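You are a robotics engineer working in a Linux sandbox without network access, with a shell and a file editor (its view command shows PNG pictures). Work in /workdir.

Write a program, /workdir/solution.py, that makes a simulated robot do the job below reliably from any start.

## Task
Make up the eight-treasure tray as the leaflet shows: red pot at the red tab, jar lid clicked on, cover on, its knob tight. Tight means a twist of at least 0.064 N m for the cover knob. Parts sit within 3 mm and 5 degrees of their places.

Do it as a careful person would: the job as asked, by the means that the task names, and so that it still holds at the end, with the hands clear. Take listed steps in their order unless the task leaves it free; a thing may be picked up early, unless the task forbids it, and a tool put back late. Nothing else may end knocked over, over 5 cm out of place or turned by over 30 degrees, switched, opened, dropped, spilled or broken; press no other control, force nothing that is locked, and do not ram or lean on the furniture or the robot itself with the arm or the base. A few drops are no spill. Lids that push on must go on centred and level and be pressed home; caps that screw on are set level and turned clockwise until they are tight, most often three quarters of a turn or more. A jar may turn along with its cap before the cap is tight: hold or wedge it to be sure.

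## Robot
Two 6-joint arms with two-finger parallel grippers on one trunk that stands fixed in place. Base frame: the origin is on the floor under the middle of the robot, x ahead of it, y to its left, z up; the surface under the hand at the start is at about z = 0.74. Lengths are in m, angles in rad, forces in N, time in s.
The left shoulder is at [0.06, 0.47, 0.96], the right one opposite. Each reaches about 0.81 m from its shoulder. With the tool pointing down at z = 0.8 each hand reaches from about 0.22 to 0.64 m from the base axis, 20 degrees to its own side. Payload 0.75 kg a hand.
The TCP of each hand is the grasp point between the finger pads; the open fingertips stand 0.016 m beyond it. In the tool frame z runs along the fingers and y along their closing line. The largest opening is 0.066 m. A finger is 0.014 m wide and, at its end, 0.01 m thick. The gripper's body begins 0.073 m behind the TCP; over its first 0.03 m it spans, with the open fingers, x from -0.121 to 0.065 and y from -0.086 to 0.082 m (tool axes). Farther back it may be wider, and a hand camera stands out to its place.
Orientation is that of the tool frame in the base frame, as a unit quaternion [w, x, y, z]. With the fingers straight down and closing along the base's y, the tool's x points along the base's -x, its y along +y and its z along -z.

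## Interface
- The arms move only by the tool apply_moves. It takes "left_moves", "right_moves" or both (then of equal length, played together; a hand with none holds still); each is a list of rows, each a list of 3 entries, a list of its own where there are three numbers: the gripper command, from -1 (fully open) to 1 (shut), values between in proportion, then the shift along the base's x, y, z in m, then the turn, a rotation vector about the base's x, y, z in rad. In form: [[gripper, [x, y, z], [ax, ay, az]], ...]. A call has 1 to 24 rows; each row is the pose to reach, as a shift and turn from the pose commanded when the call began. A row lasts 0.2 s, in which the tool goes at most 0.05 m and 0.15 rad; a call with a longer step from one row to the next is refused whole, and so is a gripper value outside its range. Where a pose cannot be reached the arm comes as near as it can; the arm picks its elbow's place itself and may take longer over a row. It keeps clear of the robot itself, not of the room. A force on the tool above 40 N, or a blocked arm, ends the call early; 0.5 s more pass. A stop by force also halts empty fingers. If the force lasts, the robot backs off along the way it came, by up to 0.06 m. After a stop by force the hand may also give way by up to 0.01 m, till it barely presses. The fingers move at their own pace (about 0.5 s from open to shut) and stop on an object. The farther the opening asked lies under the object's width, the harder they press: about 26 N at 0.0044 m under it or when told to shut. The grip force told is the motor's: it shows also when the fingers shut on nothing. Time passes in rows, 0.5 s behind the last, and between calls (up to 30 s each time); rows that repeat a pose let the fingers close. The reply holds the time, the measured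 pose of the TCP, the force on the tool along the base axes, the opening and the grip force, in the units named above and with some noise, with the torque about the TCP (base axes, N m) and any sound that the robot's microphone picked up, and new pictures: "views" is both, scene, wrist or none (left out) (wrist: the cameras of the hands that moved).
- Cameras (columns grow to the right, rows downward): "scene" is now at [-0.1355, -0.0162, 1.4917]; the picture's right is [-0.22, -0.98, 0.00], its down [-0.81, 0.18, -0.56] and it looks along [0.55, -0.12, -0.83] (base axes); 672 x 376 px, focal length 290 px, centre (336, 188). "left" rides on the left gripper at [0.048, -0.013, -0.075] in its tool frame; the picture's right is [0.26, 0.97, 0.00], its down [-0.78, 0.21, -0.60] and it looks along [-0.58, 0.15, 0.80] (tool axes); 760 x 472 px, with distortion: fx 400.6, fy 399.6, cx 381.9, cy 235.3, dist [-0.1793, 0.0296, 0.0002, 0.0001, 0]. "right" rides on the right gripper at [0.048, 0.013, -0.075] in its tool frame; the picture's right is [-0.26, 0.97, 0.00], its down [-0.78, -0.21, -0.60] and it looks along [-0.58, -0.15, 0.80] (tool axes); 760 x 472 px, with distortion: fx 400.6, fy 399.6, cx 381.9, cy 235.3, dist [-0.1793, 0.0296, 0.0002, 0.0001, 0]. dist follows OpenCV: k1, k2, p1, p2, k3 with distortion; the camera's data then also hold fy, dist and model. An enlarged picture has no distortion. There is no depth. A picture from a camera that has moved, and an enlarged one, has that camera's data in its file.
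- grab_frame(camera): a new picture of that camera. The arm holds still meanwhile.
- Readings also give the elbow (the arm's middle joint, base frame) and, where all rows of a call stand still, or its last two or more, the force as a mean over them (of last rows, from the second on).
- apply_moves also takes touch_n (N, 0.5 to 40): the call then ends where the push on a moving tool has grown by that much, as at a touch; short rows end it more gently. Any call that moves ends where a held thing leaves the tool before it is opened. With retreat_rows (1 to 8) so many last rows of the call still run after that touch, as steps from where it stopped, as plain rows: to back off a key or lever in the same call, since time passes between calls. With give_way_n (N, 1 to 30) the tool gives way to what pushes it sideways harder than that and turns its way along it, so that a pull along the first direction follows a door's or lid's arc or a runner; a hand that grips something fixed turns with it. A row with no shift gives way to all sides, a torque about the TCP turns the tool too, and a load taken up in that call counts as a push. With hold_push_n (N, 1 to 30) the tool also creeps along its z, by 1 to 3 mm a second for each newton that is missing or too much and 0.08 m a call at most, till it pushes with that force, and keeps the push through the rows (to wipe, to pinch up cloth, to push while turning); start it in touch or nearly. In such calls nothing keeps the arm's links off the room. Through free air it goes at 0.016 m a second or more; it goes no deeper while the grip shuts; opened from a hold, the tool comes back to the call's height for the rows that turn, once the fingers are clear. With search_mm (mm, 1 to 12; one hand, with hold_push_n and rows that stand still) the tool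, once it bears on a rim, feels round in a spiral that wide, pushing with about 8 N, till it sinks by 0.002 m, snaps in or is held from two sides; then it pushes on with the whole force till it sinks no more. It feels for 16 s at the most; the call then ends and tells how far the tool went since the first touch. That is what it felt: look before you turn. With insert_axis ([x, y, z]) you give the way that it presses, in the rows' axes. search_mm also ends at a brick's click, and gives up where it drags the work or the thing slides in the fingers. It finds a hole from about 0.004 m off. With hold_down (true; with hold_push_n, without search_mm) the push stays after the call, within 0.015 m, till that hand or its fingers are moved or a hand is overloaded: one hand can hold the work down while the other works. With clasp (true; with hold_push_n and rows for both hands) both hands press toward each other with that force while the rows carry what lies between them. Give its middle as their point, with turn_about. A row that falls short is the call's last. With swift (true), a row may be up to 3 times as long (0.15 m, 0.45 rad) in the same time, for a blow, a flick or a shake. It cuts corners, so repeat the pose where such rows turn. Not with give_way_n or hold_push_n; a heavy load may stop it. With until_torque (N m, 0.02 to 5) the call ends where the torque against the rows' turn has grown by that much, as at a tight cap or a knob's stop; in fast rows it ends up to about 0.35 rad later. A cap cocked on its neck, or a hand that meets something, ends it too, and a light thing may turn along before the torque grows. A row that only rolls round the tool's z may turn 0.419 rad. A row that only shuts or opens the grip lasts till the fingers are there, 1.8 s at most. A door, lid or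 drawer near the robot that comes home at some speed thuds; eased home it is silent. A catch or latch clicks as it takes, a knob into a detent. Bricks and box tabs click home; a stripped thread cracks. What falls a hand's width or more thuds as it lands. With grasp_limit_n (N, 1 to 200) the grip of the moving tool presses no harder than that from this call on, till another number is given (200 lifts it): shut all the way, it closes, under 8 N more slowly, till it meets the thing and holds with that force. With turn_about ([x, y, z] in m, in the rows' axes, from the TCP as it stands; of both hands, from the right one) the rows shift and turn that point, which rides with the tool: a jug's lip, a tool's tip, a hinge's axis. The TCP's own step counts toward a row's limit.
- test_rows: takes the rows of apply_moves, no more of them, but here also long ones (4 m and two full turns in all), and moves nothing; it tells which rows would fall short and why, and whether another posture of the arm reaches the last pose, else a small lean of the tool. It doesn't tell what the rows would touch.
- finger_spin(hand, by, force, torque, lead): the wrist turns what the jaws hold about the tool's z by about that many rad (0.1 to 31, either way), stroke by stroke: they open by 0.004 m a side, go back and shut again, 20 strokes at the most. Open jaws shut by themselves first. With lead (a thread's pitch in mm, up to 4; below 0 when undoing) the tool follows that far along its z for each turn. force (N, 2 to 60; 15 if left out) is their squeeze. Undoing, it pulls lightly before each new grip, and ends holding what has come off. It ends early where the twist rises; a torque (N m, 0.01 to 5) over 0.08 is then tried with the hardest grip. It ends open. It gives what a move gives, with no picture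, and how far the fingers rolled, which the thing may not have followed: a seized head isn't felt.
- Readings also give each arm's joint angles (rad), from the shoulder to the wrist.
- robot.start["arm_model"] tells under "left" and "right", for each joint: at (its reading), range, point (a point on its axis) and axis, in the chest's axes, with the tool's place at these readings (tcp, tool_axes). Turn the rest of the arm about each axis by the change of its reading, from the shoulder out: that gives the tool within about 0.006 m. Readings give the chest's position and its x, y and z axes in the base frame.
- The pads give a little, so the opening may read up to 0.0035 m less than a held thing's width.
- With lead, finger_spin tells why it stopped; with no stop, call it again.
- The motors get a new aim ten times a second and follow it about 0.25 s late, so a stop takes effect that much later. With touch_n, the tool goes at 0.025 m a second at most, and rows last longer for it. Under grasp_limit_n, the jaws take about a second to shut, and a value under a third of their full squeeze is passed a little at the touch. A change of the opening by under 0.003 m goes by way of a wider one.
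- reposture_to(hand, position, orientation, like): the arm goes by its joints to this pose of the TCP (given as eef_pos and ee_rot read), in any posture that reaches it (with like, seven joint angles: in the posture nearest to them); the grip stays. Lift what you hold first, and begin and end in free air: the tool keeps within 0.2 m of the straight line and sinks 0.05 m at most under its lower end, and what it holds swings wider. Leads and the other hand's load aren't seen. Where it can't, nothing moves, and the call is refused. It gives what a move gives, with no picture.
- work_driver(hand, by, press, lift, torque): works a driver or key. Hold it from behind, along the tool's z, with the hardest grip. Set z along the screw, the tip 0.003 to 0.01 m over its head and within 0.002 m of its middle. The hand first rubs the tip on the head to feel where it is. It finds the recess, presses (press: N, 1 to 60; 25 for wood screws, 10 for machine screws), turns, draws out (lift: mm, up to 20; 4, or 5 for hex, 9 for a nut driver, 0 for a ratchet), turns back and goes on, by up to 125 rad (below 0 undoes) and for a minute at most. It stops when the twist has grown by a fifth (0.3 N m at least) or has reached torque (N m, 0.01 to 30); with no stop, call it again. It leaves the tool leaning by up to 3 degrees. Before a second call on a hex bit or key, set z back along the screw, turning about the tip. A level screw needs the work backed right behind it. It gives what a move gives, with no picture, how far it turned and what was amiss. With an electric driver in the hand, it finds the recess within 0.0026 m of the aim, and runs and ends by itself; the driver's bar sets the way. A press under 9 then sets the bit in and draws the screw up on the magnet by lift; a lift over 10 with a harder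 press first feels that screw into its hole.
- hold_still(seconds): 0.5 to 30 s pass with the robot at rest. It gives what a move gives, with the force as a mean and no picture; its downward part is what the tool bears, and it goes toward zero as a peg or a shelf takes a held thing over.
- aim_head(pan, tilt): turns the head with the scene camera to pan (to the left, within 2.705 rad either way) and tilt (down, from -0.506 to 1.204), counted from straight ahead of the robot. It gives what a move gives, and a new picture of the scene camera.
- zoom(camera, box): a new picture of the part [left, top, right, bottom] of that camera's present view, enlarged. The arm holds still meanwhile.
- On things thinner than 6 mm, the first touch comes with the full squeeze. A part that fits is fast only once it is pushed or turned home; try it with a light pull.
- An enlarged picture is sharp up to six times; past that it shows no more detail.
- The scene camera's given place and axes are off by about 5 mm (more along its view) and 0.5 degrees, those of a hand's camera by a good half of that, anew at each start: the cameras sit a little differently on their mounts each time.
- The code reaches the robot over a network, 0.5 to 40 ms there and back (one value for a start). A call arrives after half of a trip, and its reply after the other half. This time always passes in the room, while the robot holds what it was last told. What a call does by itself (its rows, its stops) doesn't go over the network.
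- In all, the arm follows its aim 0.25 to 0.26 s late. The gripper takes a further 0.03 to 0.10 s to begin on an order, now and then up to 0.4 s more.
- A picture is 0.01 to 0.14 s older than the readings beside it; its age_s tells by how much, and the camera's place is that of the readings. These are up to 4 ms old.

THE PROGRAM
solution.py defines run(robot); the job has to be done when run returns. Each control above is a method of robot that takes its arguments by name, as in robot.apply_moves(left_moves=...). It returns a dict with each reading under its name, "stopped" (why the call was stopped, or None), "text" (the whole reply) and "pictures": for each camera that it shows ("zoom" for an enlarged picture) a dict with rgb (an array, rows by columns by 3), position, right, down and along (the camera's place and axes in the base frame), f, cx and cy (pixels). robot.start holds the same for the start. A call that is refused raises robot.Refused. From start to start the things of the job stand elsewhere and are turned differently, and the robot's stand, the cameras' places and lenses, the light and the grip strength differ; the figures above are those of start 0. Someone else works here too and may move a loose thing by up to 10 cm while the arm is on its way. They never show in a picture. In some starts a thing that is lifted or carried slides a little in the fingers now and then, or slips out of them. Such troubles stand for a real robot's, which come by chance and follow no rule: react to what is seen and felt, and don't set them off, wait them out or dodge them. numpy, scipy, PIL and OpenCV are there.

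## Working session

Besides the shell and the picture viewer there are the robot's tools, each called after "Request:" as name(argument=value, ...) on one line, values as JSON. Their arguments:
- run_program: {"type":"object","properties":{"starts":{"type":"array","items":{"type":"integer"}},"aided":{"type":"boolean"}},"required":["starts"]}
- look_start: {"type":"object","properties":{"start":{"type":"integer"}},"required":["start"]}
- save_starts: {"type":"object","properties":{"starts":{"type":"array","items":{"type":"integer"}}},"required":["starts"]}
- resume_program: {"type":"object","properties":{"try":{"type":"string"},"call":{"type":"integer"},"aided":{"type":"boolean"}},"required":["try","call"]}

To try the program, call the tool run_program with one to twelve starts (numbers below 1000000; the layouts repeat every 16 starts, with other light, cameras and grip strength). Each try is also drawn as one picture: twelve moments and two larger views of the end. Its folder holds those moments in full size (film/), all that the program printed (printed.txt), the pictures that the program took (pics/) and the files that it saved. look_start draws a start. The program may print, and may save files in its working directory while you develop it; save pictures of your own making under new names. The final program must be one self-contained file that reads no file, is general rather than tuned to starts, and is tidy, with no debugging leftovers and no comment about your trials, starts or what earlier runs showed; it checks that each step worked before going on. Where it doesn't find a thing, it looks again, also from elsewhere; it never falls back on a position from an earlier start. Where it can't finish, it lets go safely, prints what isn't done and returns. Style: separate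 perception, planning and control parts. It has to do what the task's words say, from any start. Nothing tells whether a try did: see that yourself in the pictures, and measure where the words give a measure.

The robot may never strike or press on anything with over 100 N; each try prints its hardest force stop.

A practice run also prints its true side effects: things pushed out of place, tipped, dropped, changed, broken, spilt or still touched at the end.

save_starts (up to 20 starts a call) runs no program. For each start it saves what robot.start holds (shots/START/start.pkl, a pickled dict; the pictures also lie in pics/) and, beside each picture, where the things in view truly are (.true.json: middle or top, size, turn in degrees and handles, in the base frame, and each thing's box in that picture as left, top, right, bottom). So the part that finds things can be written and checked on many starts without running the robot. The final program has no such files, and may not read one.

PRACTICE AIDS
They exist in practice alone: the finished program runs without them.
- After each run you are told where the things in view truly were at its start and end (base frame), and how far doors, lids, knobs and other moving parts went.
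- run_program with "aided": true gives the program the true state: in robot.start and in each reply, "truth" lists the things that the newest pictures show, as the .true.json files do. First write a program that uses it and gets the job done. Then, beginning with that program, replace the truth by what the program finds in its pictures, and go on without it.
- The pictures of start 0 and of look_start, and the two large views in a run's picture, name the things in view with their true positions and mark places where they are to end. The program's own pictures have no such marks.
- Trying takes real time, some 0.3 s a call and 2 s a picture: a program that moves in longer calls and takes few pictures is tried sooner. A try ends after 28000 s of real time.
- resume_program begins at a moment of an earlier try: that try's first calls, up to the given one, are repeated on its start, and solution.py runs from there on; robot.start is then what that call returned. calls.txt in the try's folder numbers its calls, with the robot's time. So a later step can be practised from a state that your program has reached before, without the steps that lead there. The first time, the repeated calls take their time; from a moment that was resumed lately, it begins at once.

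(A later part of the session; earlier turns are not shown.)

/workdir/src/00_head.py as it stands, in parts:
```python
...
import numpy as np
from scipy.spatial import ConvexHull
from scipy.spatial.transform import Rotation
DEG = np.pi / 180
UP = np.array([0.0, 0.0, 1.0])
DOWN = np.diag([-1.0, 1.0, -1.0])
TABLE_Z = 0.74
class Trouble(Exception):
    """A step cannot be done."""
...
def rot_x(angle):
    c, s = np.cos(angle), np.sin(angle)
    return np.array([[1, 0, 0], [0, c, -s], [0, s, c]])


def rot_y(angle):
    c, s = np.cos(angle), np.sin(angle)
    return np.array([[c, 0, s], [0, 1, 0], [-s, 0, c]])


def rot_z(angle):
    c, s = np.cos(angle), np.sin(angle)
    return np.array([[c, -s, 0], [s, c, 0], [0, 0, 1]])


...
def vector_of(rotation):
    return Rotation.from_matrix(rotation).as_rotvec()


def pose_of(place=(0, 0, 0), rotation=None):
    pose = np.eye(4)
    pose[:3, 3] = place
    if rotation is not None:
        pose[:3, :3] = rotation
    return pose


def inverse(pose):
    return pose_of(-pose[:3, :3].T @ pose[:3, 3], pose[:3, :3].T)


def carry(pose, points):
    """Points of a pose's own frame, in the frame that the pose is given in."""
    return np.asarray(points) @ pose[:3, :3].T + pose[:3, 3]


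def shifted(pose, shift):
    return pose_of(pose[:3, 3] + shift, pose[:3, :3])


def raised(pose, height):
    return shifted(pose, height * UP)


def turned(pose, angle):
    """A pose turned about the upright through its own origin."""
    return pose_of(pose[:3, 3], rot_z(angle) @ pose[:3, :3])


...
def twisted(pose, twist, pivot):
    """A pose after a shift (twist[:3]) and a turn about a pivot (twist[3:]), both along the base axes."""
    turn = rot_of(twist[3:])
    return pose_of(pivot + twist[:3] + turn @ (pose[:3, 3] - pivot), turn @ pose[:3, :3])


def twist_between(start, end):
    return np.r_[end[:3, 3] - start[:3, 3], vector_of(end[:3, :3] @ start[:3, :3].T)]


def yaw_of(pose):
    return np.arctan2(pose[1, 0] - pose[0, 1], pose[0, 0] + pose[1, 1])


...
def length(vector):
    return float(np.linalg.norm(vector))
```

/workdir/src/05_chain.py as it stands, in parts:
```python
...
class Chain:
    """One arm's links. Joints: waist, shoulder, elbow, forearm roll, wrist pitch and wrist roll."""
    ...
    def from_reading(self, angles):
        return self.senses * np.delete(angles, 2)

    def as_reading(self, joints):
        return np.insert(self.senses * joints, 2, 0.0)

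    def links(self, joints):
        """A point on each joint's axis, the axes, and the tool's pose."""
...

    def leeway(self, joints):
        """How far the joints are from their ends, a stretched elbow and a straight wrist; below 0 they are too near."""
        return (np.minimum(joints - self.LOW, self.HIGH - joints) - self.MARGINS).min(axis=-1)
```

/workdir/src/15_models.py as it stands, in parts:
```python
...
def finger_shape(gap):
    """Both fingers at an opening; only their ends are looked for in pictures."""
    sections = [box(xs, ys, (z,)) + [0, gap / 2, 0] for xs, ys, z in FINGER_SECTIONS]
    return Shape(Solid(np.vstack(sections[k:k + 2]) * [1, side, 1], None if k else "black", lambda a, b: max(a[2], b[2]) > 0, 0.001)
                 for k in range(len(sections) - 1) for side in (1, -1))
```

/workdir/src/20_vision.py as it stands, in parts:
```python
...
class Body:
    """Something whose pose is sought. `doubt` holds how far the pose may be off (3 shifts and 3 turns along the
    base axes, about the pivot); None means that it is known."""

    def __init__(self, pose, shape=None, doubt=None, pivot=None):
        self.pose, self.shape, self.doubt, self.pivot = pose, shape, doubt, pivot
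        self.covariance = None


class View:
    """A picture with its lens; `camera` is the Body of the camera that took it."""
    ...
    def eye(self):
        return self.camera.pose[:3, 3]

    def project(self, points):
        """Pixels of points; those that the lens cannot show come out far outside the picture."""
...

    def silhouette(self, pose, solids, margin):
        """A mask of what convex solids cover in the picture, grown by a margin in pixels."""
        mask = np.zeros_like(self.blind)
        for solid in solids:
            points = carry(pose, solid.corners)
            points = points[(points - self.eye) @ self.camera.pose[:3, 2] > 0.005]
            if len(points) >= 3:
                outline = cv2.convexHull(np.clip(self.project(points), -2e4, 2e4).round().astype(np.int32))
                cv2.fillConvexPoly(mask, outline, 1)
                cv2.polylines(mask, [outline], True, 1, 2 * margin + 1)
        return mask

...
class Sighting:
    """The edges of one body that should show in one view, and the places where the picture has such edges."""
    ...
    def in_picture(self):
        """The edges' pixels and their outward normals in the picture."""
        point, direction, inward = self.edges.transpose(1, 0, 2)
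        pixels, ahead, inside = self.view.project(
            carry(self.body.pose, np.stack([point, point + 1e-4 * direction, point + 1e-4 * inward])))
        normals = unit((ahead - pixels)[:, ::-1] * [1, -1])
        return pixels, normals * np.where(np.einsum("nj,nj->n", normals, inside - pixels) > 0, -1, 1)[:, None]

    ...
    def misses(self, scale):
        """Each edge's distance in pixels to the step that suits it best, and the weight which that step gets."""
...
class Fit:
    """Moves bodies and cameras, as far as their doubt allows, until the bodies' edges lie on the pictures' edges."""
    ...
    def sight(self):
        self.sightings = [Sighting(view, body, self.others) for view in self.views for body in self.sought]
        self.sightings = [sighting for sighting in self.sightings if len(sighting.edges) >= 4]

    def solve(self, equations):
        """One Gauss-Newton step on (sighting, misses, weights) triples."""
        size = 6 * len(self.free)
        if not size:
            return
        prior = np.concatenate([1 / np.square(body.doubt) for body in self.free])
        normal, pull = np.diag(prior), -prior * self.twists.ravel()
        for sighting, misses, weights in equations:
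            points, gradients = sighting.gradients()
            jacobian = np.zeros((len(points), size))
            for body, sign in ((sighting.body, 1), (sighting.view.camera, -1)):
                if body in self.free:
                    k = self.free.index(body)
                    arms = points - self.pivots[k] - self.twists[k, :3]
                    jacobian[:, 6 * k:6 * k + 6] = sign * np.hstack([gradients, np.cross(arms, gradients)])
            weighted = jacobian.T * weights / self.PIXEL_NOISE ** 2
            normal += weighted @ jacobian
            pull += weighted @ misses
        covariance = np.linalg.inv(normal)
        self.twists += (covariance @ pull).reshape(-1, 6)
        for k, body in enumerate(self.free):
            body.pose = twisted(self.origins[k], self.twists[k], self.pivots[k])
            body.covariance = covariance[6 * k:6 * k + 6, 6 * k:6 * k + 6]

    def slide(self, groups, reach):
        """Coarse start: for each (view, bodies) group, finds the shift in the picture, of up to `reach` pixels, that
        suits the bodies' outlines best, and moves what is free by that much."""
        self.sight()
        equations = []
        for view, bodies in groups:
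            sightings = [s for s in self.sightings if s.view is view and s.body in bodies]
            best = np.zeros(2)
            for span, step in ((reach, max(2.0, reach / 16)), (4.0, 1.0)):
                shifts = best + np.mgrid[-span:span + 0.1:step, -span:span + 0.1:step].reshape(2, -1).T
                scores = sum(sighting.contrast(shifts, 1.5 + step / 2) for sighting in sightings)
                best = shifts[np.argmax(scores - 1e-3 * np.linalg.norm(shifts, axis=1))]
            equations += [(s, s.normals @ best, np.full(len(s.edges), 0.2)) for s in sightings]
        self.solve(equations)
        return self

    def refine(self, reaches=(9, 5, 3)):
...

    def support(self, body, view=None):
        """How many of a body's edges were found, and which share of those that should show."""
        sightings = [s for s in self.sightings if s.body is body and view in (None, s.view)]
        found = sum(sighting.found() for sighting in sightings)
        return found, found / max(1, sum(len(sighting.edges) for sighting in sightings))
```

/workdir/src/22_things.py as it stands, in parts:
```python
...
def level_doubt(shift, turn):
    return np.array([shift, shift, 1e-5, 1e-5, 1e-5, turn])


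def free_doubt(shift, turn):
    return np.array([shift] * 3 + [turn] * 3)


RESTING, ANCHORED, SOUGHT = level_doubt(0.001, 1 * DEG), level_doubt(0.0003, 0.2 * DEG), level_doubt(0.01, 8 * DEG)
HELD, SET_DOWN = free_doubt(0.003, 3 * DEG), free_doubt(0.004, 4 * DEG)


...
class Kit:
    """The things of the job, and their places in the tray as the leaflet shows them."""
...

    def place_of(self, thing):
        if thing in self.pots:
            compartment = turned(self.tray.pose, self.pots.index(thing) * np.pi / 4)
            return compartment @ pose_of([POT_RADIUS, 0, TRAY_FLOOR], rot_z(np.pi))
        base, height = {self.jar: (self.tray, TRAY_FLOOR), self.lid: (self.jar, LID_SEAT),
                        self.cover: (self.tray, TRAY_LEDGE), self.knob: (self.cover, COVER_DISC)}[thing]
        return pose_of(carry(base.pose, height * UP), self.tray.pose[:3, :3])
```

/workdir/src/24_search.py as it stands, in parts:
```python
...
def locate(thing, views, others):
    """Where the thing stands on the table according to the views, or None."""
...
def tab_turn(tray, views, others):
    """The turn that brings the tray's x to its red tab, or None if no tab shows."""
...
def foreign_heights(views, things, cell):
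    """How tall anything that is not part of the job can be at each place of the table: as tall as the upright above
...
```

View /workdir/tmp/a.png

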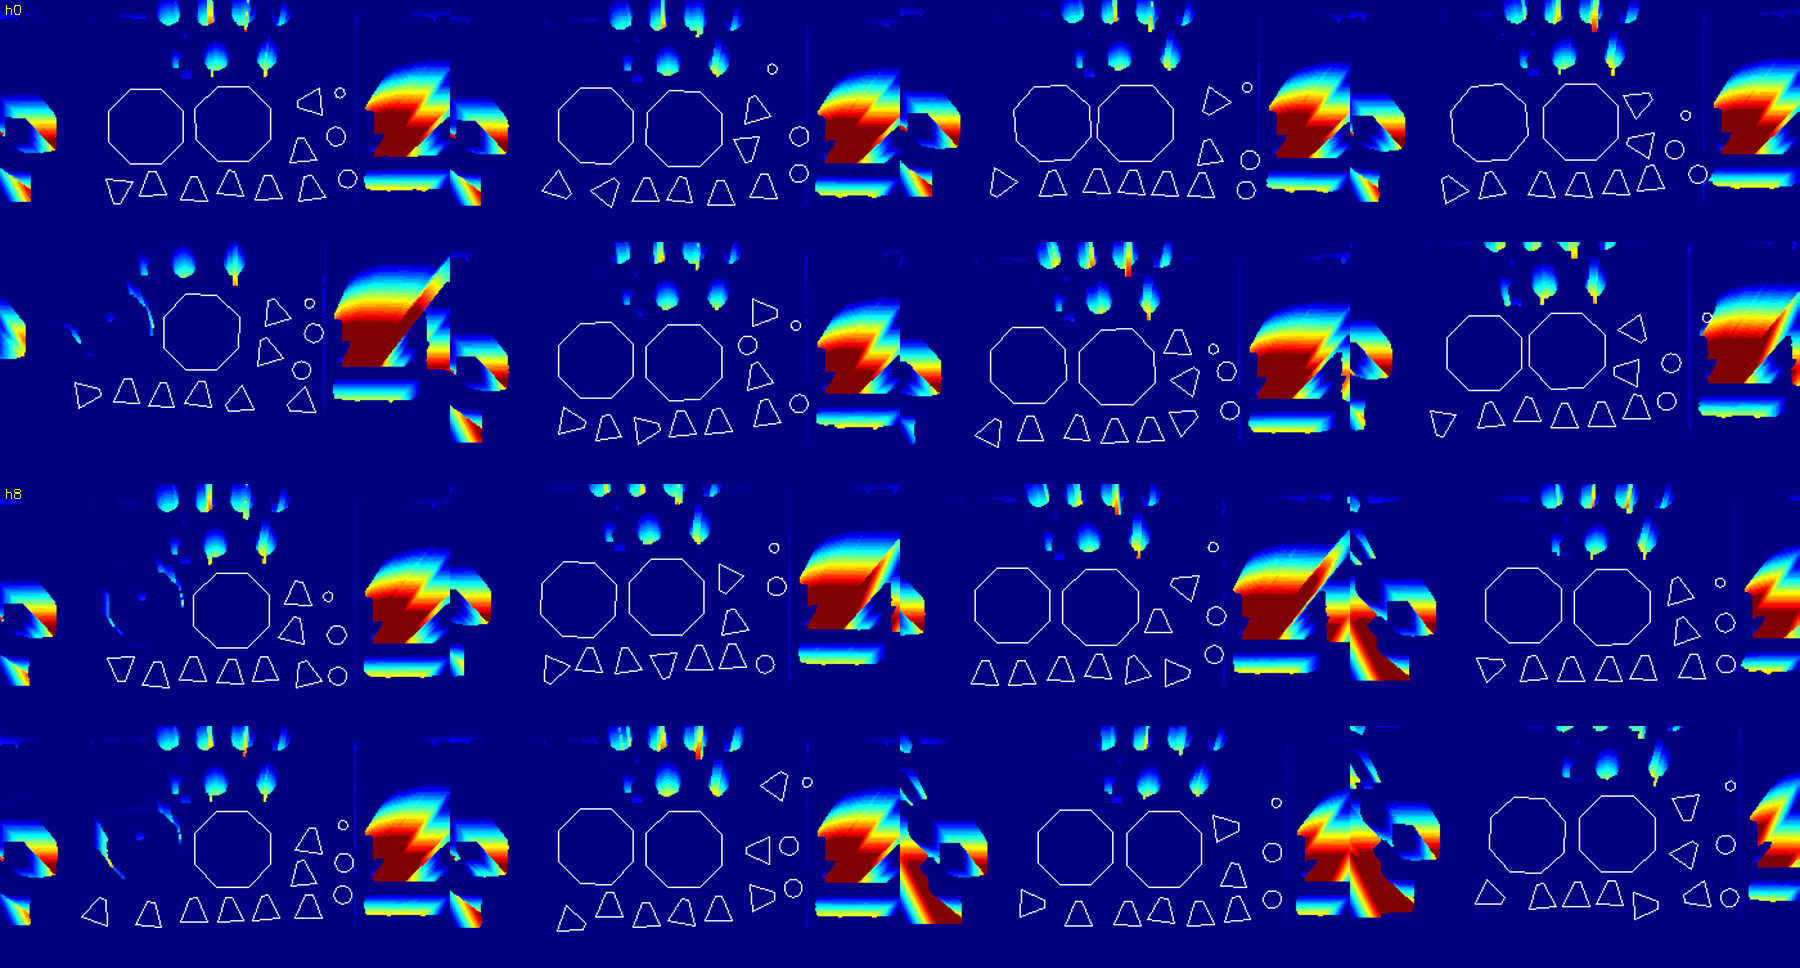

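```bash
cd /workdir; python3 - <<'E'
p='src/20_vision.py'; s=open(p).read()
s=s.replace('''    """Something whose pose is sought. `doubt` holds how far the pose may be off (3 shifts and 3 turns along the
    base axes, about the pivot); None means that it is known."""

    def __init__(self, pose, shape=None, doubt=None, pivot=None):
        self.pose, self.shape, self.doubt, self.pivot = pose, shape, doubt, pivot
        self.covariance = None
''','''    """Something whose pose is sought. `doubt` is the covariance of the pose (3 shifts and 3 turns along the base axes,
    about the pivot), or None if it is known. A body with a `carrier` moves along with that other body."""

    def __init__(self, pose, shape=None, doubt=None, pivot=None):
        self.pose, self.shape, self.doubt, self.pivot = pose, shape, doubt, pivot
        self.carrier = self.covariance = None
''')
s=s.replace('''        prior = np.concatenate([1 / np.square(body.doubt) for body in self.free])
        normal, pull = np.diag(prior), -prior * self.twists.ravel()
''','''        normal = block_diag(*[np.linalg.inv(body.doubt) for body in self.free])
        pull = -normal @ self.twists.ravel()
''')
s=s.replace('''for body, sign in ((sighting.body, 1), (sighting.view.camera, -1)):''','''for body, sign in ((sighting.body, 1), (sighting.body.carrier, 1), (sighting.view.camera, -1)):''')
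s=s.replace('''jacobian[:, 6 * k:6 * k + 6] = sign *''','''jacobian[:, 6 * k:6 * k + 6] += sign *''')
s=s.replace('''            body.pose = twisted(self.origins[k], self.twists[k], self.pivots[k])
''','''            body.pose = twisted(self.origins[k], self.twists[k], self.pivots[k])
            if body.carrier in self.free:
                j = self.free.index(body.carrier)
                body.pose = twisted(body.pose, self.twists[j], self.pivots[j])
''')
s=s.replace('''        self.sightings = [Sighting(view, body, self.others) for view in self.views for body in self.sought]
''','''        self.sightings = [Sighting(view, body, self.others) for view in self.views for body in self.sought
                          if view.may_show(body)]
''')
s=s.replace('''    def silhouette(self''','''    def may_show(self, body):
        pixels = self.project(carry(body.pose, body.shape.hull.corners))
        return np.all(pixels.max(axis=0) > 0) and np.all(pixels.min(axis=0) < self.size)

    def silhouette(self''')
s=s.replace('''            sightings = [s for s in self.sightings if s.view is view and s.body in bodies]
            best = np.zeros(2)
''','''            sightings = [s for s in self.sightings if s.view is view and s.body in bodies]
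            best = np.zeros(2)
''')
open(p,'w').write(s)
p='src/00_head.py'; s=open(p).read()
s=s.replace("from scipy.spatial import ConvexHull","from scipy.linalg import block_diag\nfrom scipy.spatial import ConvexHull")
open(p,'w').write(s)
p='src/22_things.py'; s=open(p).read()
s=s.replace("return np.array([shift, shift, 1e-5, 1e-5, 1e-5, turn])","return np.diag([shift, shift, 1e-5, 1e-5, 1e-5, turn]) ** 2").replace("return np.array([shift] * 3 + [turn] * 3)","return np.diag([shift] * 3 + [turn] * 3) ** 2")
s=s.replace('''RESTING, ANCHORED, SOUGHT = level_doubt(0.001, 1 * DEG), level_doubt(0.0003, 0.2 * DEG), level_doubt(0.01, 8 * DEG)
HELD, SET_DOWN = free_doubt(0.003, 3 * DEG), free_doubt(0.004, 4 * DEG)
''','''RESTING, SOUGHT = level_doubt(0.001, 1 * DEG), level_doubt(0.008, 6 * DEG)
SEATED, LOOSE = free_doubt(0.0005, 0.5 * DEG), free_doubt(0.004, 4 * DEG)
''')
open(p,'w').write(s)
E
cat > src/26_calibration.py <<'E'


class Calibration:
    """How an arm's true tool pose differs from what its joints read; a Kalman filter learns it from the hand camera.

    The state holds lasting joint offsets, a twist of the whole arm about its shoulder, joint offsets that change with
    the posture, and a twist at the tool that holds only close to the last look.
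    """

    SPREAD = np.r_[0.015, 0.025, 0.03, 0.04, 0.05, 0.05, [0.006] * 3, [0.006] * 3,
                   0.002, 0.004, 0.005, 0.008, 0.008, 0.008, [0.0008] * 3, [0.003] * 3]
    FADING = np.repeat([0.0, 0.0, 1.0, 4.0], 6)  # for each rad that the joints move

    def __init__(self, chain):
        self.chain, self.last_joints = chain, np.zeros(6)
        self.state, self.covariance = np.zeros(24), np.diag(self.SPREAD ** 2)

    def parts(self):
        lasting, whole, changing, local = self.state.reshape(4, 6)
        return twisted(np.eye(4), whole, self.chain.shoulder), lasting + changing, twisted(np.eye(4), local, np.zeros(3))

    def true_pose(self, joints):
        whole, offsets, local = self.parts()
        return whole @ self.chain.pose(joints + offsets) @ local

    def joints_for(self, poses):
        whole, offsets, local = self.parts()
        return self.chain.solve(inverse(whole) @ poses @ inverse(local)) - offsets

    def effects(self, joints):
        """How the tool twists with each entry of the state."""
        pose, jacobian, whole = self.true_pose(joints), self.chain.jacobian(joints + self.parts()[1]), np.eye(6)
        whole[:3, 3:] = np.cross(np.eye(3), pose[:3, 3] - self.chain.shoulder).T
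        return np.hstack([jacobian, whole, jacobian, block_diag(pose[:3, :3], pose[:3, :3])])

    def doubt_at(self, joints):
        """Moves the filter on to a posture, and gives the covariance of the tool's pose there."""
        kept = np.exp(-self.FADING * (0.02 + length(joints - self.last_joints)))
        self.covariance = self.covariance * np.outer(kept, kept) + np.diag((1 - kept ** 2) * self.SPREAD ** 2)
        self.last_joints, effects = joints, self.effects(joints)
        return effects @ self.covariance @ effects.T

    def learn(self, seen_pose, seen_doubt):
        """Takes in the tool's pose as a fit has found it, starting from the last doubt given."""
        effects = self.effects(self.last_joints)
        doubt = effects @ self.covariance @ effects.T
        gain = self.covariance @ effects.T @ np.linalg.inv(doubt)
        for _ in range(2):
            self.state += gain @ twist_between(self.true_pose(self.last_joints), seen_pose)
        self.covariance -= gain @ (doubt - seen_doubt) @ gain.T
E
cat > src/28_eyes.py <<'E'


# ======================================================================================================
# Perception: looking with the head and with the hands
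# ======================================================================================================

def camera_pose(picture):
    axes = np.array([picture["right"], picture["down"], picture["along"]]).T
    return pose_of(picture["position"], Rotation.from_matrix(axes).as_matrix())


class Eyes:
    """Keeps the poses of the kit's things, and the arms' calibration, in line with what the cameras show."""

    FOREIGN_CELL = 0.004

    def __init__(self, link, kit):
        self.link, self.kit = link, kit
        self.head = self.head_picture = self.foreign = None

    def aim_head(self, pan, tilt):
        self.head_picture = self.link.call("aim_head", pan=pan, tilt=tilt)["pictures"]["scene"]
        self.head = Body(camera_pose(self.head_picture), doubt=free_doubt(0.006, 0.01))

    def close_up(self, points):
        """An enlarged view from the head that takes in the points."""
        whole = View(self.head_picture, self.head)
        pixels = np.clip(whole.project(points), 0, whole.size)
        corners = [*np.floor(pixels.min(axis=0)), *np.ceil(pixels.max(axis=0))]
        picture = self.link.call("zoom", camera="scene", box=[int(corner) for corner in corners])["pictures"]["zoom"]
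        return View(picture, self.head)

    def survey(self):
        """Looks over the whole table and finds again whatever is not where it was."""
        kit = self.kit
        views = [self.close_up(box((x - 0.18, x + 0.18), (y - 0.33, y + 0.33), (TABLE_Z + 0.02,)))
                 for x in (0.36, 0.64) for y in (0.29, -0.29)]
        if kit.found():
            fit = self.fit_all(views)
            for thing in kit.found():
                if not thing.placed and fit.support(thing)[1] < 0.4:
                    kit.put(thing, None)
        for thing in kit.things:
            if thing.pose is None and not thing.placed:
                kit.put(thing, locate(thing, views, kit.found()))
                if thing is kit.tray and thing.pose is not None:
                    turn = tab_turn(thing, views, kit.found()[1:])
                    kit.put(thing, None if turn is None else turned(thing.pose, turn))
        if kit.found():
            self.fit_all(views)
            self.foreign = foreign_heights(views, kit.found(), self.FOREIGN_CELL)

    def fit_all(self, views):
        things = self.kit.found()
        for thing in things:
            thing.doubt = SEATED if thing.placed else SOUGHT
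        return Fit(views, things).slide([(view, [thing]) for view in views for thing in things], 8).refine((5, 3))

    def find_mount(self, arm):
        """Finds from the open fingertips how the camera sits on a hand. Tells whether they showed well enough."""
        picture = self.link.call("grab_frame", camera=arm.side)["pictures"][arm.side]
        view = View(picture, Body(arm.mount, doubt=free_doubt(0.003, 0.004)))
        fingers = Body(np.eye(4), finger_shape(round(arm.gap, 4)))
        fit = Fit([view], [fingers]).slide([(view, [fingers])], 40).refine((15, 9, 5, 3))
        if fit.support(fingers)[1] > 0.8:
            arm.mount = view.camera.pose
        return arm.mount is view.camera.pose

    def look(self, arm, *doubtful):
        """Takes a picture with a hand's camera. The doubtful things may have moved. Gives the things that should show
        and do not."""
        picture = self.link.call("grab_frame", camera=arm.side)["pictures"][arm.side]
        tool, things = arm.tool, self.kit.found()
        view = View(picture, Body(tool @ arm.mount, doubt=arm.calibration.doubt_at(arm.joints), pivot=tool[:3, 3]))
        view.blind = view.silhouette(tool, finger_shape(round(arm.gap, 3)).solids, 7)
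        for thing in things:
            thing.carrier = self.kit.tray if thing.placed else None
            thing.doubt = (SEATED if thing.placed else RESTING) if thing not in doubtful else LOOSE if thing.placed else SOUGHT
        if arm.load:
            arm.load.pose, arm.load.doubt, arm.load.carrier = tool @ arm.hold, LOOSE, view.camera
        fit = self.fit_hand_view(view, things, [arm.load] * bool(arm.load) + list(doubtful))
        amiss = [thing for thing in things if fit.expected(thing) >= 25 and fit.support(thing)[1] < 0.35]
        if amiss:
            fit.undo()
            fit = self.fit_hand_view(view, [thing for thing in things if thing not in amiss], doubtful, amiss)
        arm.calibration.learn(view.camera.pose @ inverse(arm.mount), view.camera.covariance)
        if arm.load and arm.load not in amiss:
            arm.hold = inverse(arm.tool) @ arm.load.pose
        self.view, self.fit = view, fit
        return amiss

    @staticmethod
    def fit_hand_view(view, things, doubtful, others=()):
        fit = Fit([view], things, others)
        standing_things = [thing for thing in things if thing.carrier is not view.camera]
        spread = np.sqrt(np.diag(view.camera.doubt))
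        reach = 3 * view.focal[0] * (spread[:3].max() / 0.2 + spread[3:].max())
        while reach > 25:
            reach = min(reach, 110)
            fit.slide([(view, standing_things)] if reach > 60 else [(view, [thing]) for thing in standing_things], reach)
            reach /= 2.2
        fit.slide([(view, [thing]) for thing in things], 12)
        fit.slide([(view, [thing]) for thing in things if thing in doubtful], 30)
        return fit.refine((9, 5, 3))
E
python3 - <<'E'
p='/workdir/src/20_vision.py'; s=open(p).read()
s=s.replace('''    def support(self, body, view=None):
        """How many of a body's edges were found, and which share of those that should show."""
        sightings = [s for s in self.sightings if s.body is body and view in (None, s.view)]
        found = sum(sighting.found() for sighting in sightings)
        return found, found / max(1, sum(len(sighting.edges) for sighting in sightings))
''','''    def undo(self):
        for body, origin in zip(self.free, self.origins):
            body.pose = origin

    def expected(self, body):
        """How many of a body's edges should show."""
        return sum(len(sighting.edges) for sighting in self.sightings if sighting.body is body)

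    def support(self, body):
        """How many of a body's edges were found, and which share of those that should show."""
        found = sum(sighting.found() for sighting in self.sightings if sighting.body is body)
        return found, found / max(1, self.expected(body))
''')
s=s.replace('''            best = np.zeros(2)
            for span''','''            if not sightings:
                continue
            best = np.zeros(2)
            for span''')
s=s.replace('''        self.solve(equations)
        return self
''','''        if equations:
            self.solve(equations)
        return self
''')
open(p,'w').write(s)
p='/workdir/src/22_things.py'; s=open(p).read()
s=s.replace('''    def place_of(self''','''    def put(self, thing, pose):
        thing.pose = pose

    def place_of(self''')
open(p,'w').write(s)
E
cat > src/40_arm.py <<'E'


# ======================================================================================================
# Control: the link to the robot, and its arms
# ======================================================================================================

class Link:
    """The robot and its newest readings."""

    def __init__(self, robot):
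        self.robot, self.readings = robot, dict(robot.start)

    def call(self, control, **arguments):
        try:
            reply = getattr(self.robot, control)(**arguments)
        except self.robot.Refused as refusal:
            raise Trouble(f"the robot refused {control}: {refusal}") from refusal
        self.readings.update(reply)
        return reply


class Arm:
    """One arm. Its soft joints sag and stick, so each command leads the joint angles that are wanted.

    `tool` is the true pose of the tool, `aim` the pose last commanded, `load` the thing in the hand and `hold` that
    thing's pose in the tool frame.
    """

    STIFFNESS = np.array([43.0, 265, 227, 18, 37, 10])  # N m / rad
    BREAKAWAY = np.array([0.001, 0.0015, 0.002, 0.002, 0.002, 0.002])  # a shorter way gets only a part of the lead

    def __init__(self, link, side):
        self.link, self.side, self.sign = link, side, 1 if side == "left" else -1
        self.chain = Chain(side, link.readings)
        self.calibration = Calibration(self.chain)
        self.aim = self.chain.pose(self.joints)
        self.mount = inverse(self.aim) @ camera_pose(link.readings["pictures"][side])
        self.rest = self.chain.solve(pose_of([0.3, 0.56 * self.sign, 1.03], rot_z(0.36 * self.sign) @ DOWN))
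        self.grip, self.bias = -1.0, np.zeros(6)
        self.load = self.hold = None

    def reading(self, name):
        return self.link.readings[f"{self.side}_{name}"]

    @property
    def joints(self):
        """The joint angles, with the digits that their readings lack taken from the position of the tool."""
        joints = self.chain.from_reading(self.reading("joint angles"))
        jacobian = self.chain.jacobian(joints)[:3]
        miss = self.reading("eef_pos") - self.chain.pose(joints)[:3, 3]
        return joints + jacobian.T @ np.linalg.solve(jacobian @ jacobian.T + 0.02 * np.eye(3), miss)

    @property
    def tool(self):
        return self.calibration.true_pose(self.joints)

    @property
    def gap(self):
        return max(0.0, self.reading("finger_gap"))

    def lead(self, joints, senses, force):
        """How far the command must lie beyond the joints for them to get there, moving in these senses."""
        points, axes, pose = self.chain.links(joints)
        outreach = length((points[3] - points[0])[:2]) - 0.45
        levers = axes @ np.cross(pose[:3, 2], -UP)
        sag = np.array([0, -0.0193 - 0.045 * outreach, -0.0082, -0.019 * levers[3], -0.0095 * levers[4], 0])
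        friction = np.array([0.0053, 0.0127 + 0.02 * outreach, 0.0088, 0.0024, 0.0036, 0.0056])
        return sag + senses * friction + self.bias + np.cross(axes, pose[:3, 3] - points) @ force / self.STIFFNESS

    def command(self, poses, **options):
        """Sends poses as rows, adding rows where a step would be too long."""
        rows = [self.aim]
        for pose in poses:
            start, step = rows[-1], twist_between(rows[-1], pose)
            count = int(max(length(step[:3]) / 0.048, length(step[3:]) / 0.145)) + 1
            rows += [twisted(start, step * (k + 1) / count, start[:3, 3]) for k in range(count)]
        for first in range(1, len(rows), 24):
            twists = [twist_between(self.aim, pose) for pose in rows[first:first + 24]]
            moves = {f"{self.side}_moves": [[self.grip, twist[:3].tolist(), twist[3:].tolist()] for twist in twists]}
            reply = self.link.call("apply_moves", views="none", **moves, **options)
            self.aim = rows[first:first + 24][-1]
            if reply["stopped"]:
                self.aim = self.chain.pose(self.joints)
                raise Trouble(f"the {self.side} arm was stopped: {reply['stopped']}")

    def follow(self, path, speed, force=np.zeros(3), free=True):
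        """Moves along a path of joint angles, easing in and out. In free air it learns from what is left of the way."""
        path = np.vstack([self.joints, path])
        places = np.array([self.chain.pose(joints)[:3, 3] for joints in path])
        steps = np.maximum(np.linalg.norm(np.diff(places, axis=0), axis=1), 0.25 * np.abs(np.diff(path, axis=0)).max(axis=1))
        way = np.r_[0, np.cumsum(steps + 1e-9)]
        count = int(way[-1] / (0.2 * speed)) + 2
        shares = np.linspace(0, 1, count + 1)[1:]
        marks = way[-1] * (shares - 0.1 * np.sin(2 * np.pi * shares))
        previous, senses, poses = path[0], np.zeros(6), []
        for joints in np.stack([np.interp(marks, way, angles) for angles in path.T], axis=1):
            previous, senses = joints, np.clip(senses + (joints - previous) / self.BREAKAWAY, -1, 1)
            poses.append(self.chain.pose(self.chain.within_reach(joints + self.lead(joints, senses, force))))
        self.command(poses)
        if free:
            self.bias += 0.4 * np.clip(path[-1] - self.joints, -0.012, 0.012) * (np.abs(senses) > 0.99)

    def go(self, pose, speed=0.04, **options):
        """Moves the tool straight to a true pose."""
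        start, step = self.tool, twist_between(self.tool, pose)
        line = np.array([twisted(start, share * step, start[:3, 3]) for share in np.linspace(0, 1, 9)[1:]])
        self.follow(self.calibration.joints_for(line), speed, **options)

    def miss(self, pose):
        """How far the tool is from a pose, sideways; height and turn count less."""
        step = twist_between(self.tool, pose)
        return length(step * [1, 1, 0.4, 0.04, 0.04, 0.04])

    def settle(self, pose, tolerance=0.001, tries=4):
        for _ in range(tries):
            if self.miss(pose) < tolerance:
                break
            self.go(pose)

    def swing_to(self, joints):
        """Goes to a posture by the robot's own planning, after which the commanded pose is known."""
        self.aim = self.chain.pose(joints)
        x, y, z, w = Rotation.from_matrix(self.aim[:3, :3]).as_quat()
        self.link.call("reposture_to", hand=self.side, position=self.aim[:3, 3].tolist(), orientation=[w, x, y, z],
                       like=self.chain.as_reading(joints).tolist())

    def want_gap(self, gap):
        """Sets the opening that the fingers go to with the next move."""
        self.grip = float(np.clip(1 - 2 * gap / WIDEST_GAP, -1, 1))

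    def set_gap(self, gap, **options):
        self.want_gap(gap)
        self.command([self.aim] * 2, **options)
E
python3 - <<'E'
p='/workdir/src/05_chain.py'; s=open(p).read()
s=s.replace('''    def leeway(self''','''    def within_reach(self, joints):
        return np.clip(joints, self.LOW + [0, 0, 0.41, 0, 0.15, 0], self.HIGH)

    def leeway(self''')
open(p,'w').write(s)
E
cat > dev/hooks.py <<'E'


# ---- development only ----
import pickle, time
np.set_printoptions(precision=1, suppress=True, linewidth=220)
_N = [0]
_LOG = open('dev.txt', 'w')
def say(*a):
    print(*a, file=_LOG, flush=True)
def mm(v): return np.round(np.asarray(v) * 1e3, 1)
def show(T): return '%s %s' % (mm(T[:3, 3] - TABLE_Z * UP), np.round(vector_of(T[:3, :3]) / DEG, 1))
def draw(view, fit, scale=1):
    im = np.clip(view.image * 190, 0, 255).astype(np.uint8)[..., ::-1].copy()
    im[view.blind > 0] = im[view.blind > 0] * 0.7 + [60, 0, 0]
    for s in fit.sightings:
        if s.view is not view: continue
        px, _ = s.in_picture(); m, w = s.misses(2.0); ok = (abs(m) < 1.3) & (w > 0.15)
        for u, o in zip(px, ok):
            cv2.circle(im, tuple(np.round(u * 16).astype(int)), 14, (0, 255, 0) if o else (255, 0, 255), -1, cv2.LINE_AA, 4)
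    return im
_NAMES = {'tray': 'lacquer tray', 'cover': 'tray cover'}
def true_of(link, thing):
    for t in link.readings.get('truth') or []:
        if t['name'] == _NAMES.get(thing.name, thing.name.replace(' pot', ' snack pot')): return t
_look = Eyes.look
def look(self, arm, *doubtful):
    before = arm.tool; t0 = time.process_time()
    state = dict(poses=[t.pose for t in self.kit.things], placed=[t.placed for t in self.kit.things], side=arm.side, joints=arm.joints, gap=arm.gap,
                 cal=(arm.calibration.state.copy(), arm.calibration.covariance.copy(), arm.calibration.last_joints), mount=arm.mount, hold=arm.hold,
                 load=arm.load and arm.load.name, doubtful=[t.name for t in doubtful])
    amiss = _look(self, arm, *doubtful); _N[0] += 1
    state.update(picture={k: (v if k != 'rgb' else cv2.imencode('.png', v)[1]) for k, v in self.link.readings['pictures'][arm.side].items()}, truth=self.link.readings.get('truth'),
                 after=[t.pose for t in self.kit.things], camera=self.view.camera.pose)
    pickle.dump(state, open('look%03d.pkl' % _N[0], 'wb'))
    cv2.imwrite('look%03d.jpg' % _N[0], draw(self.view, self.fit))
    d = twist_between(before, arm.tool)
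    say('  look%03d t=%.0f %s corr' % (_N[0], self.link.readings['time_s'], arm.side), mm(d[:3]), np.round(d[3:] / DEG, 1), 'sd', mm(np.sqrt(np.diag(self.view.camera.covariance))[:3]),
        ' '.join('%s:%d/%d' % (t.name.replace('seed ', '').replace('jar ', '').replace('cover ', '')[:3], self.fit.support(t)[0], self.fit.expected(t)) for t in self.kit.found() if self.fit.expected(t) > 10),
        'AMISS %s' % [t.name for t in amiss] if amiss else '', '%.1fs' % (time.process_time() - t0))
    return amiss
Eyes.look = look
E
cat > dev/x4.py <<'E'
def run(robot):
    link=Link(robot); kit=Kit(); eyes=Eyes(link,kit)
    arms=[Arm(link,s) for s in ('left','right')]; L,R=arms
    for a in arms: a.swing_to(a.rest)
    for a in arms:
        m=a.mount; say(a.side,eyes.find_mount(a),mm(twist_between(m,a.mount)))
    eyes.aim_head(0,0.9); eyes.survey()
    say([(t.name,show(t.pose)) for t in kit.found()])
    def to(a,T,speed=0.2): a.follow(np.linspace(a.joints,a.calibration.joints_for(T),20)[1:],speed)
    def grasp(place,az,lean):
        Rm=rot_z(az)@rot_y(-lean)@DOWN
        return pose_of(place-Rm@(FINGERTIP-[0,0,0.004]),Rm)
    # hand portraits
    for k,(p,Rm) in enumerate([([0.3,-0.1,1.0],rot_x(1.2)@rot_z(np.pi/2)@DOWN),([0.35,-0.1,1.0],rot_z(1.57)@rot_y(-0.8)@DOWN),([0.35,-0.1,1.0],rot_z(1.57)@rot_y(-1.2)@DOWN@rot_z(-1.0)),([0.35,-0.1,1.0],rot_z(1.57)@rot_y(-1.2)@DOWN@rot_z(0.7)),([0.35,-0.1,1.0],rot_z(1.57)@rot_y(-1.2)@DOWN@rot_z(-2.4))][1:]):
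        to(R,pose_of(p,Rm))
        if k==0: eyes.look(R); R.go(pose_of(p,Rm)); eyes.look(R)
        v=eyes.close_up(carry(R.tool,box((-.12,.07),(-.09,.09),(-.2,.02))))
        pickle.dump((link.readings['pictures']['zoom'],eyes.head.pose,R.tool,R.gap),open('hand%d.pkl'%k,'wb'))
    # press on the table
    R.want_gap(0)
    spot=np.array([0.64,-0.22,TABLE_Z+0.004])
    to(R,pose_of([0.45,-0.2,0.95],rot_z(0.5)@rot_y(-0.2)@DOWN))
    red=kit.pots[0]
    G=lambda: grasp(carry(red.pose,[-0.0075,0,0.041]),yaw_of(red.pose)+np.pi/2*0,0.0)
    R.want_gap(0.03)
    T=G(); to(R,shifted(T,0.025*T[:3,0]-0.06*T[:3,2])); eyes.look(R,red)
    R.go(raised(G(),0.025)); say('entry',mm(twist_between(R.tool,raised(G(),0.025)))); eyes.look(R,red)
    R.settle(raised(G(),0.02)); R.go(G()); say('down',mm(twist_between(R.tool,G()))); R.settle(G(),0.0015); say('down',mm(twist_between(R.tool,G())))
    eyes.look(R,red); say(true_of(link,red))
    R.set_gap(0); say('gap',R.gap,R.reading('grasp_force')); R.load,R.hold=red,inverse(R.tool)@red.pose
    eyes.look(R); say('hold',mm(R.hold[:3,3]),show(red.pose),true_of(link,red))
    T0=R.tool
    for F in (0,5,10,15,20,10,0):
        R.go(T0,force=-F*UP,free=False); r=link.call('hold_still',seconds=0.5); q=R.joints
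        say('F',F,mm(twist_between(T0,R.tool)),R.reading('contact_force'),R.reading('torque'),mm(R.chain.solve(R.aim)-q))
        if F==20: eyes.look(R); say(show(red.pose))
    R.go(raised(T0,0.05)); eyes.look(R); say('hold',mm(R.hold[:3,3]),show(red.pose),true_of(link,red))
    tool=lambda h,inw=0: raised(kit.place_of(red)@pose_of([inw,0,0]),h)@inverse(R.hold)
    say('leeway',R.chain.leeway(R.calibration.joints_for(tool(0.05))))
    to(R,tool(0.055),0.1); eyes.look(R,kit.tray); say('hold',mm(R.hold[:3,3]),show(red.pose),true_of(link,red))
    R.go(tool(0.03,0.002)); eyes.look(R,kit.tray); R.settle(tool(0.028,0.002)); say(mm(twist_between(R.tool,tool(0.028,0.002))))
    R.go(tool(0.017,0.001),0.02); say(mm(twist_between(R.tool,tool(0.017,0.001)))); 
    R.go(tool(-0.001),0.02,free=False); say(mm(twist_between(R.tool,tool(0)))); eyes.look(R,kit.tray); say(show(inverse(kit.place_of(red))@raised(red.pose,TABLE_Z)),true_of(link,red))
    R.set_gap(0.03); R.load=None; red.placed=True
    T=R.tool; R.go(raised(T,0.025)); R.go(shifted(T,0.025*T[:3,0]-0.06*T[:3,2])); eyes.look(R,red); say(show(inverse(kit.place_of(red))@raised(red.pose,TABLE_Z)),true_of(link,red),true_of(link,kit.tray))
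    # drag the tray by its right wall
    tr=kit.tray; W=lambda: grasp(carry(tr.pose,[0,0.1125,0.022]),0.0,0.0)
    T=W(); to(R,shifted(T,0.025*T[:3,0]-0.06*T[:3,2]),0.1); eyes.look(R,tr); R.go(raised(W(),0.02)); R.settle(raised(W(),0.02)); R.go(W()); R.set_gap(0); say('gap',R.gap)
    T=R.tool
    for k in (1,2,3):
        R.go(shifted(T,[0,-0.01*k,0]),0.02,free=False); say(mm(twist_between(T,R.tool)),R.reading('contact_force'))
    R.set_gap(0.03); R.go(raised(R.tool,0.06)); eyes.look(R,tr); say(show(tr.pose),true_of(link,tr))
    say(link.readings['text'])
    # close pictures of the cover, jar, lid and knob
    for a,t,az in ((R,kit.jar,0.3),(R,kit.lid,0.3),(R,kit.knob,0.2),(L,kit.cover,-0.4)):
        to(a,raised(a.tool,0.08))
        for lean,back in ((0.0,0.08),(0.5,0.05)):
            T=grasp(carry(t.pose,t.handle.place+0.01*UP),az,lean); T=shifted(T,0.02*T[:3,0]-back*T[:3,2]+0.03*UP*(lean>0))
            to(a,T); eyes.look(a,t)
    to(L,raised(L.tool,0.08))
E
cat > dev/mk.sh <<'E'
#!/bin/bash
cd /workdir; cat src/*.py "$@" > solution.py; python3 -m py_compile solution.py && echo built
E
chmod +x dev/mk.sh; dev/mk.sh dev/hooks.py dev/x4.py
```

```text
built
```

Request:
run_program(starts=[0], aided=true)

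```text
start 0: the program ran to its end; ended at 138 s after 97 calls; force stops 0; side effects: none; picture: runs/010_start0/film.png
truly, at the start (base frame, m): lacquer tray middle [0.505, -0.025, 0.755], turned -90.0 degrees; red snack pot middle [0.316, -0.135, 0.765], turned -88.0 degrees; teal snack pot middle [0.432, -0.239, 0.765], turned -85.0 degrees; orange snack pot middle [0.304, 0.333, 0.765], turned 84.0 degrees; purple snack pot middle [0.312, 0.098, 0.765], turned -92.0 degrees; yellow snack pot middle [0.578, -0.262, 0.765], turned 5.0 degrees; blue snack pot middle [0.33, -0.017, 0.765], turned -94.0 degrees; pink snack pot middle [0.315, -0.263, 0.765], turned -80.0 degrees; green snack pot middle [0.328, 0.225, 0.765], turned -88.0 degrees; seed jar middle [0.342, -0.38, 0.763], turned -100.0 degrees; tray cover middle [0.506, 0.247, 0.767], turned -91.0 degrees; jar lid middle [0.476, -0.346, 0.746], turned 91.0 degrees; cover knob middle [0.61, -0.359, 0.753], turned 167.0 degrees; side board middle [0.47, -0.57, 0.795], turned -90.0 degrees; sign board middle [0.554, -0.57, 0.813], turned -90.0 degrees; side board middle [0.512, -0.57, 0.795], turned -90.0 degrees
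truly, at the end (base frame, m): lacquer tray middle [0.501, -0.051, 0.755], turned -90.0 degrees; red snack pot middle [0.439, -0.052, 0.771], turned -90.0 degrees; teal snack pot middle [0.432, -0.239, 0.765], turned -85.0 degrees; orange snack pot middle [0.304, 0.333, 0.765], turned 84.0 degrees; purple snack pot middle [0.312, 0.098, 0.765], turned -92.0 degrees; yellow snack pot middle [0.578, -0.262, 0.765], turned 5.0 degrees; blue snack pot middle [0.33, -0.017, 0.765], turned -94.0 degrees; pink snack pot middle [0.315, -0.263, 0.765], turned -80.0 degrees; green snack pot middle [0.328, 0.225, 0.765], turned -88.0 degrees; seed jar middle [0.342, -0.38, 0.763], turned -100.0 degrees; tray cover middle [0.506, 0.247, 0.767], turned -91.0 degrees; jar lid middle [0.476, -0.346, 0.746], turned 91.0 degrees; cover knob middle [0.61, -0.359, 0.753], turned 167.0 degrees; sign board middle [0.554, -0.57, 0.813], turned -90.0 degrees; side board middle [0.512, -0.57, 0.795], turned -90.0 degrees; side board middle [0.47, -0.57, 0.795], turned -90.0 degrees
truly, parts that move: gift box right inner wall turns from 90 (shut) to 0 (open) degrees: 0 at the start, 0 to 0 on the way, 0 at the end; gift box right wall top turns from 90 (shut) to 0 (open) degrees: 0 at the start, 0 to 0 on the way, 0 at the end
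```

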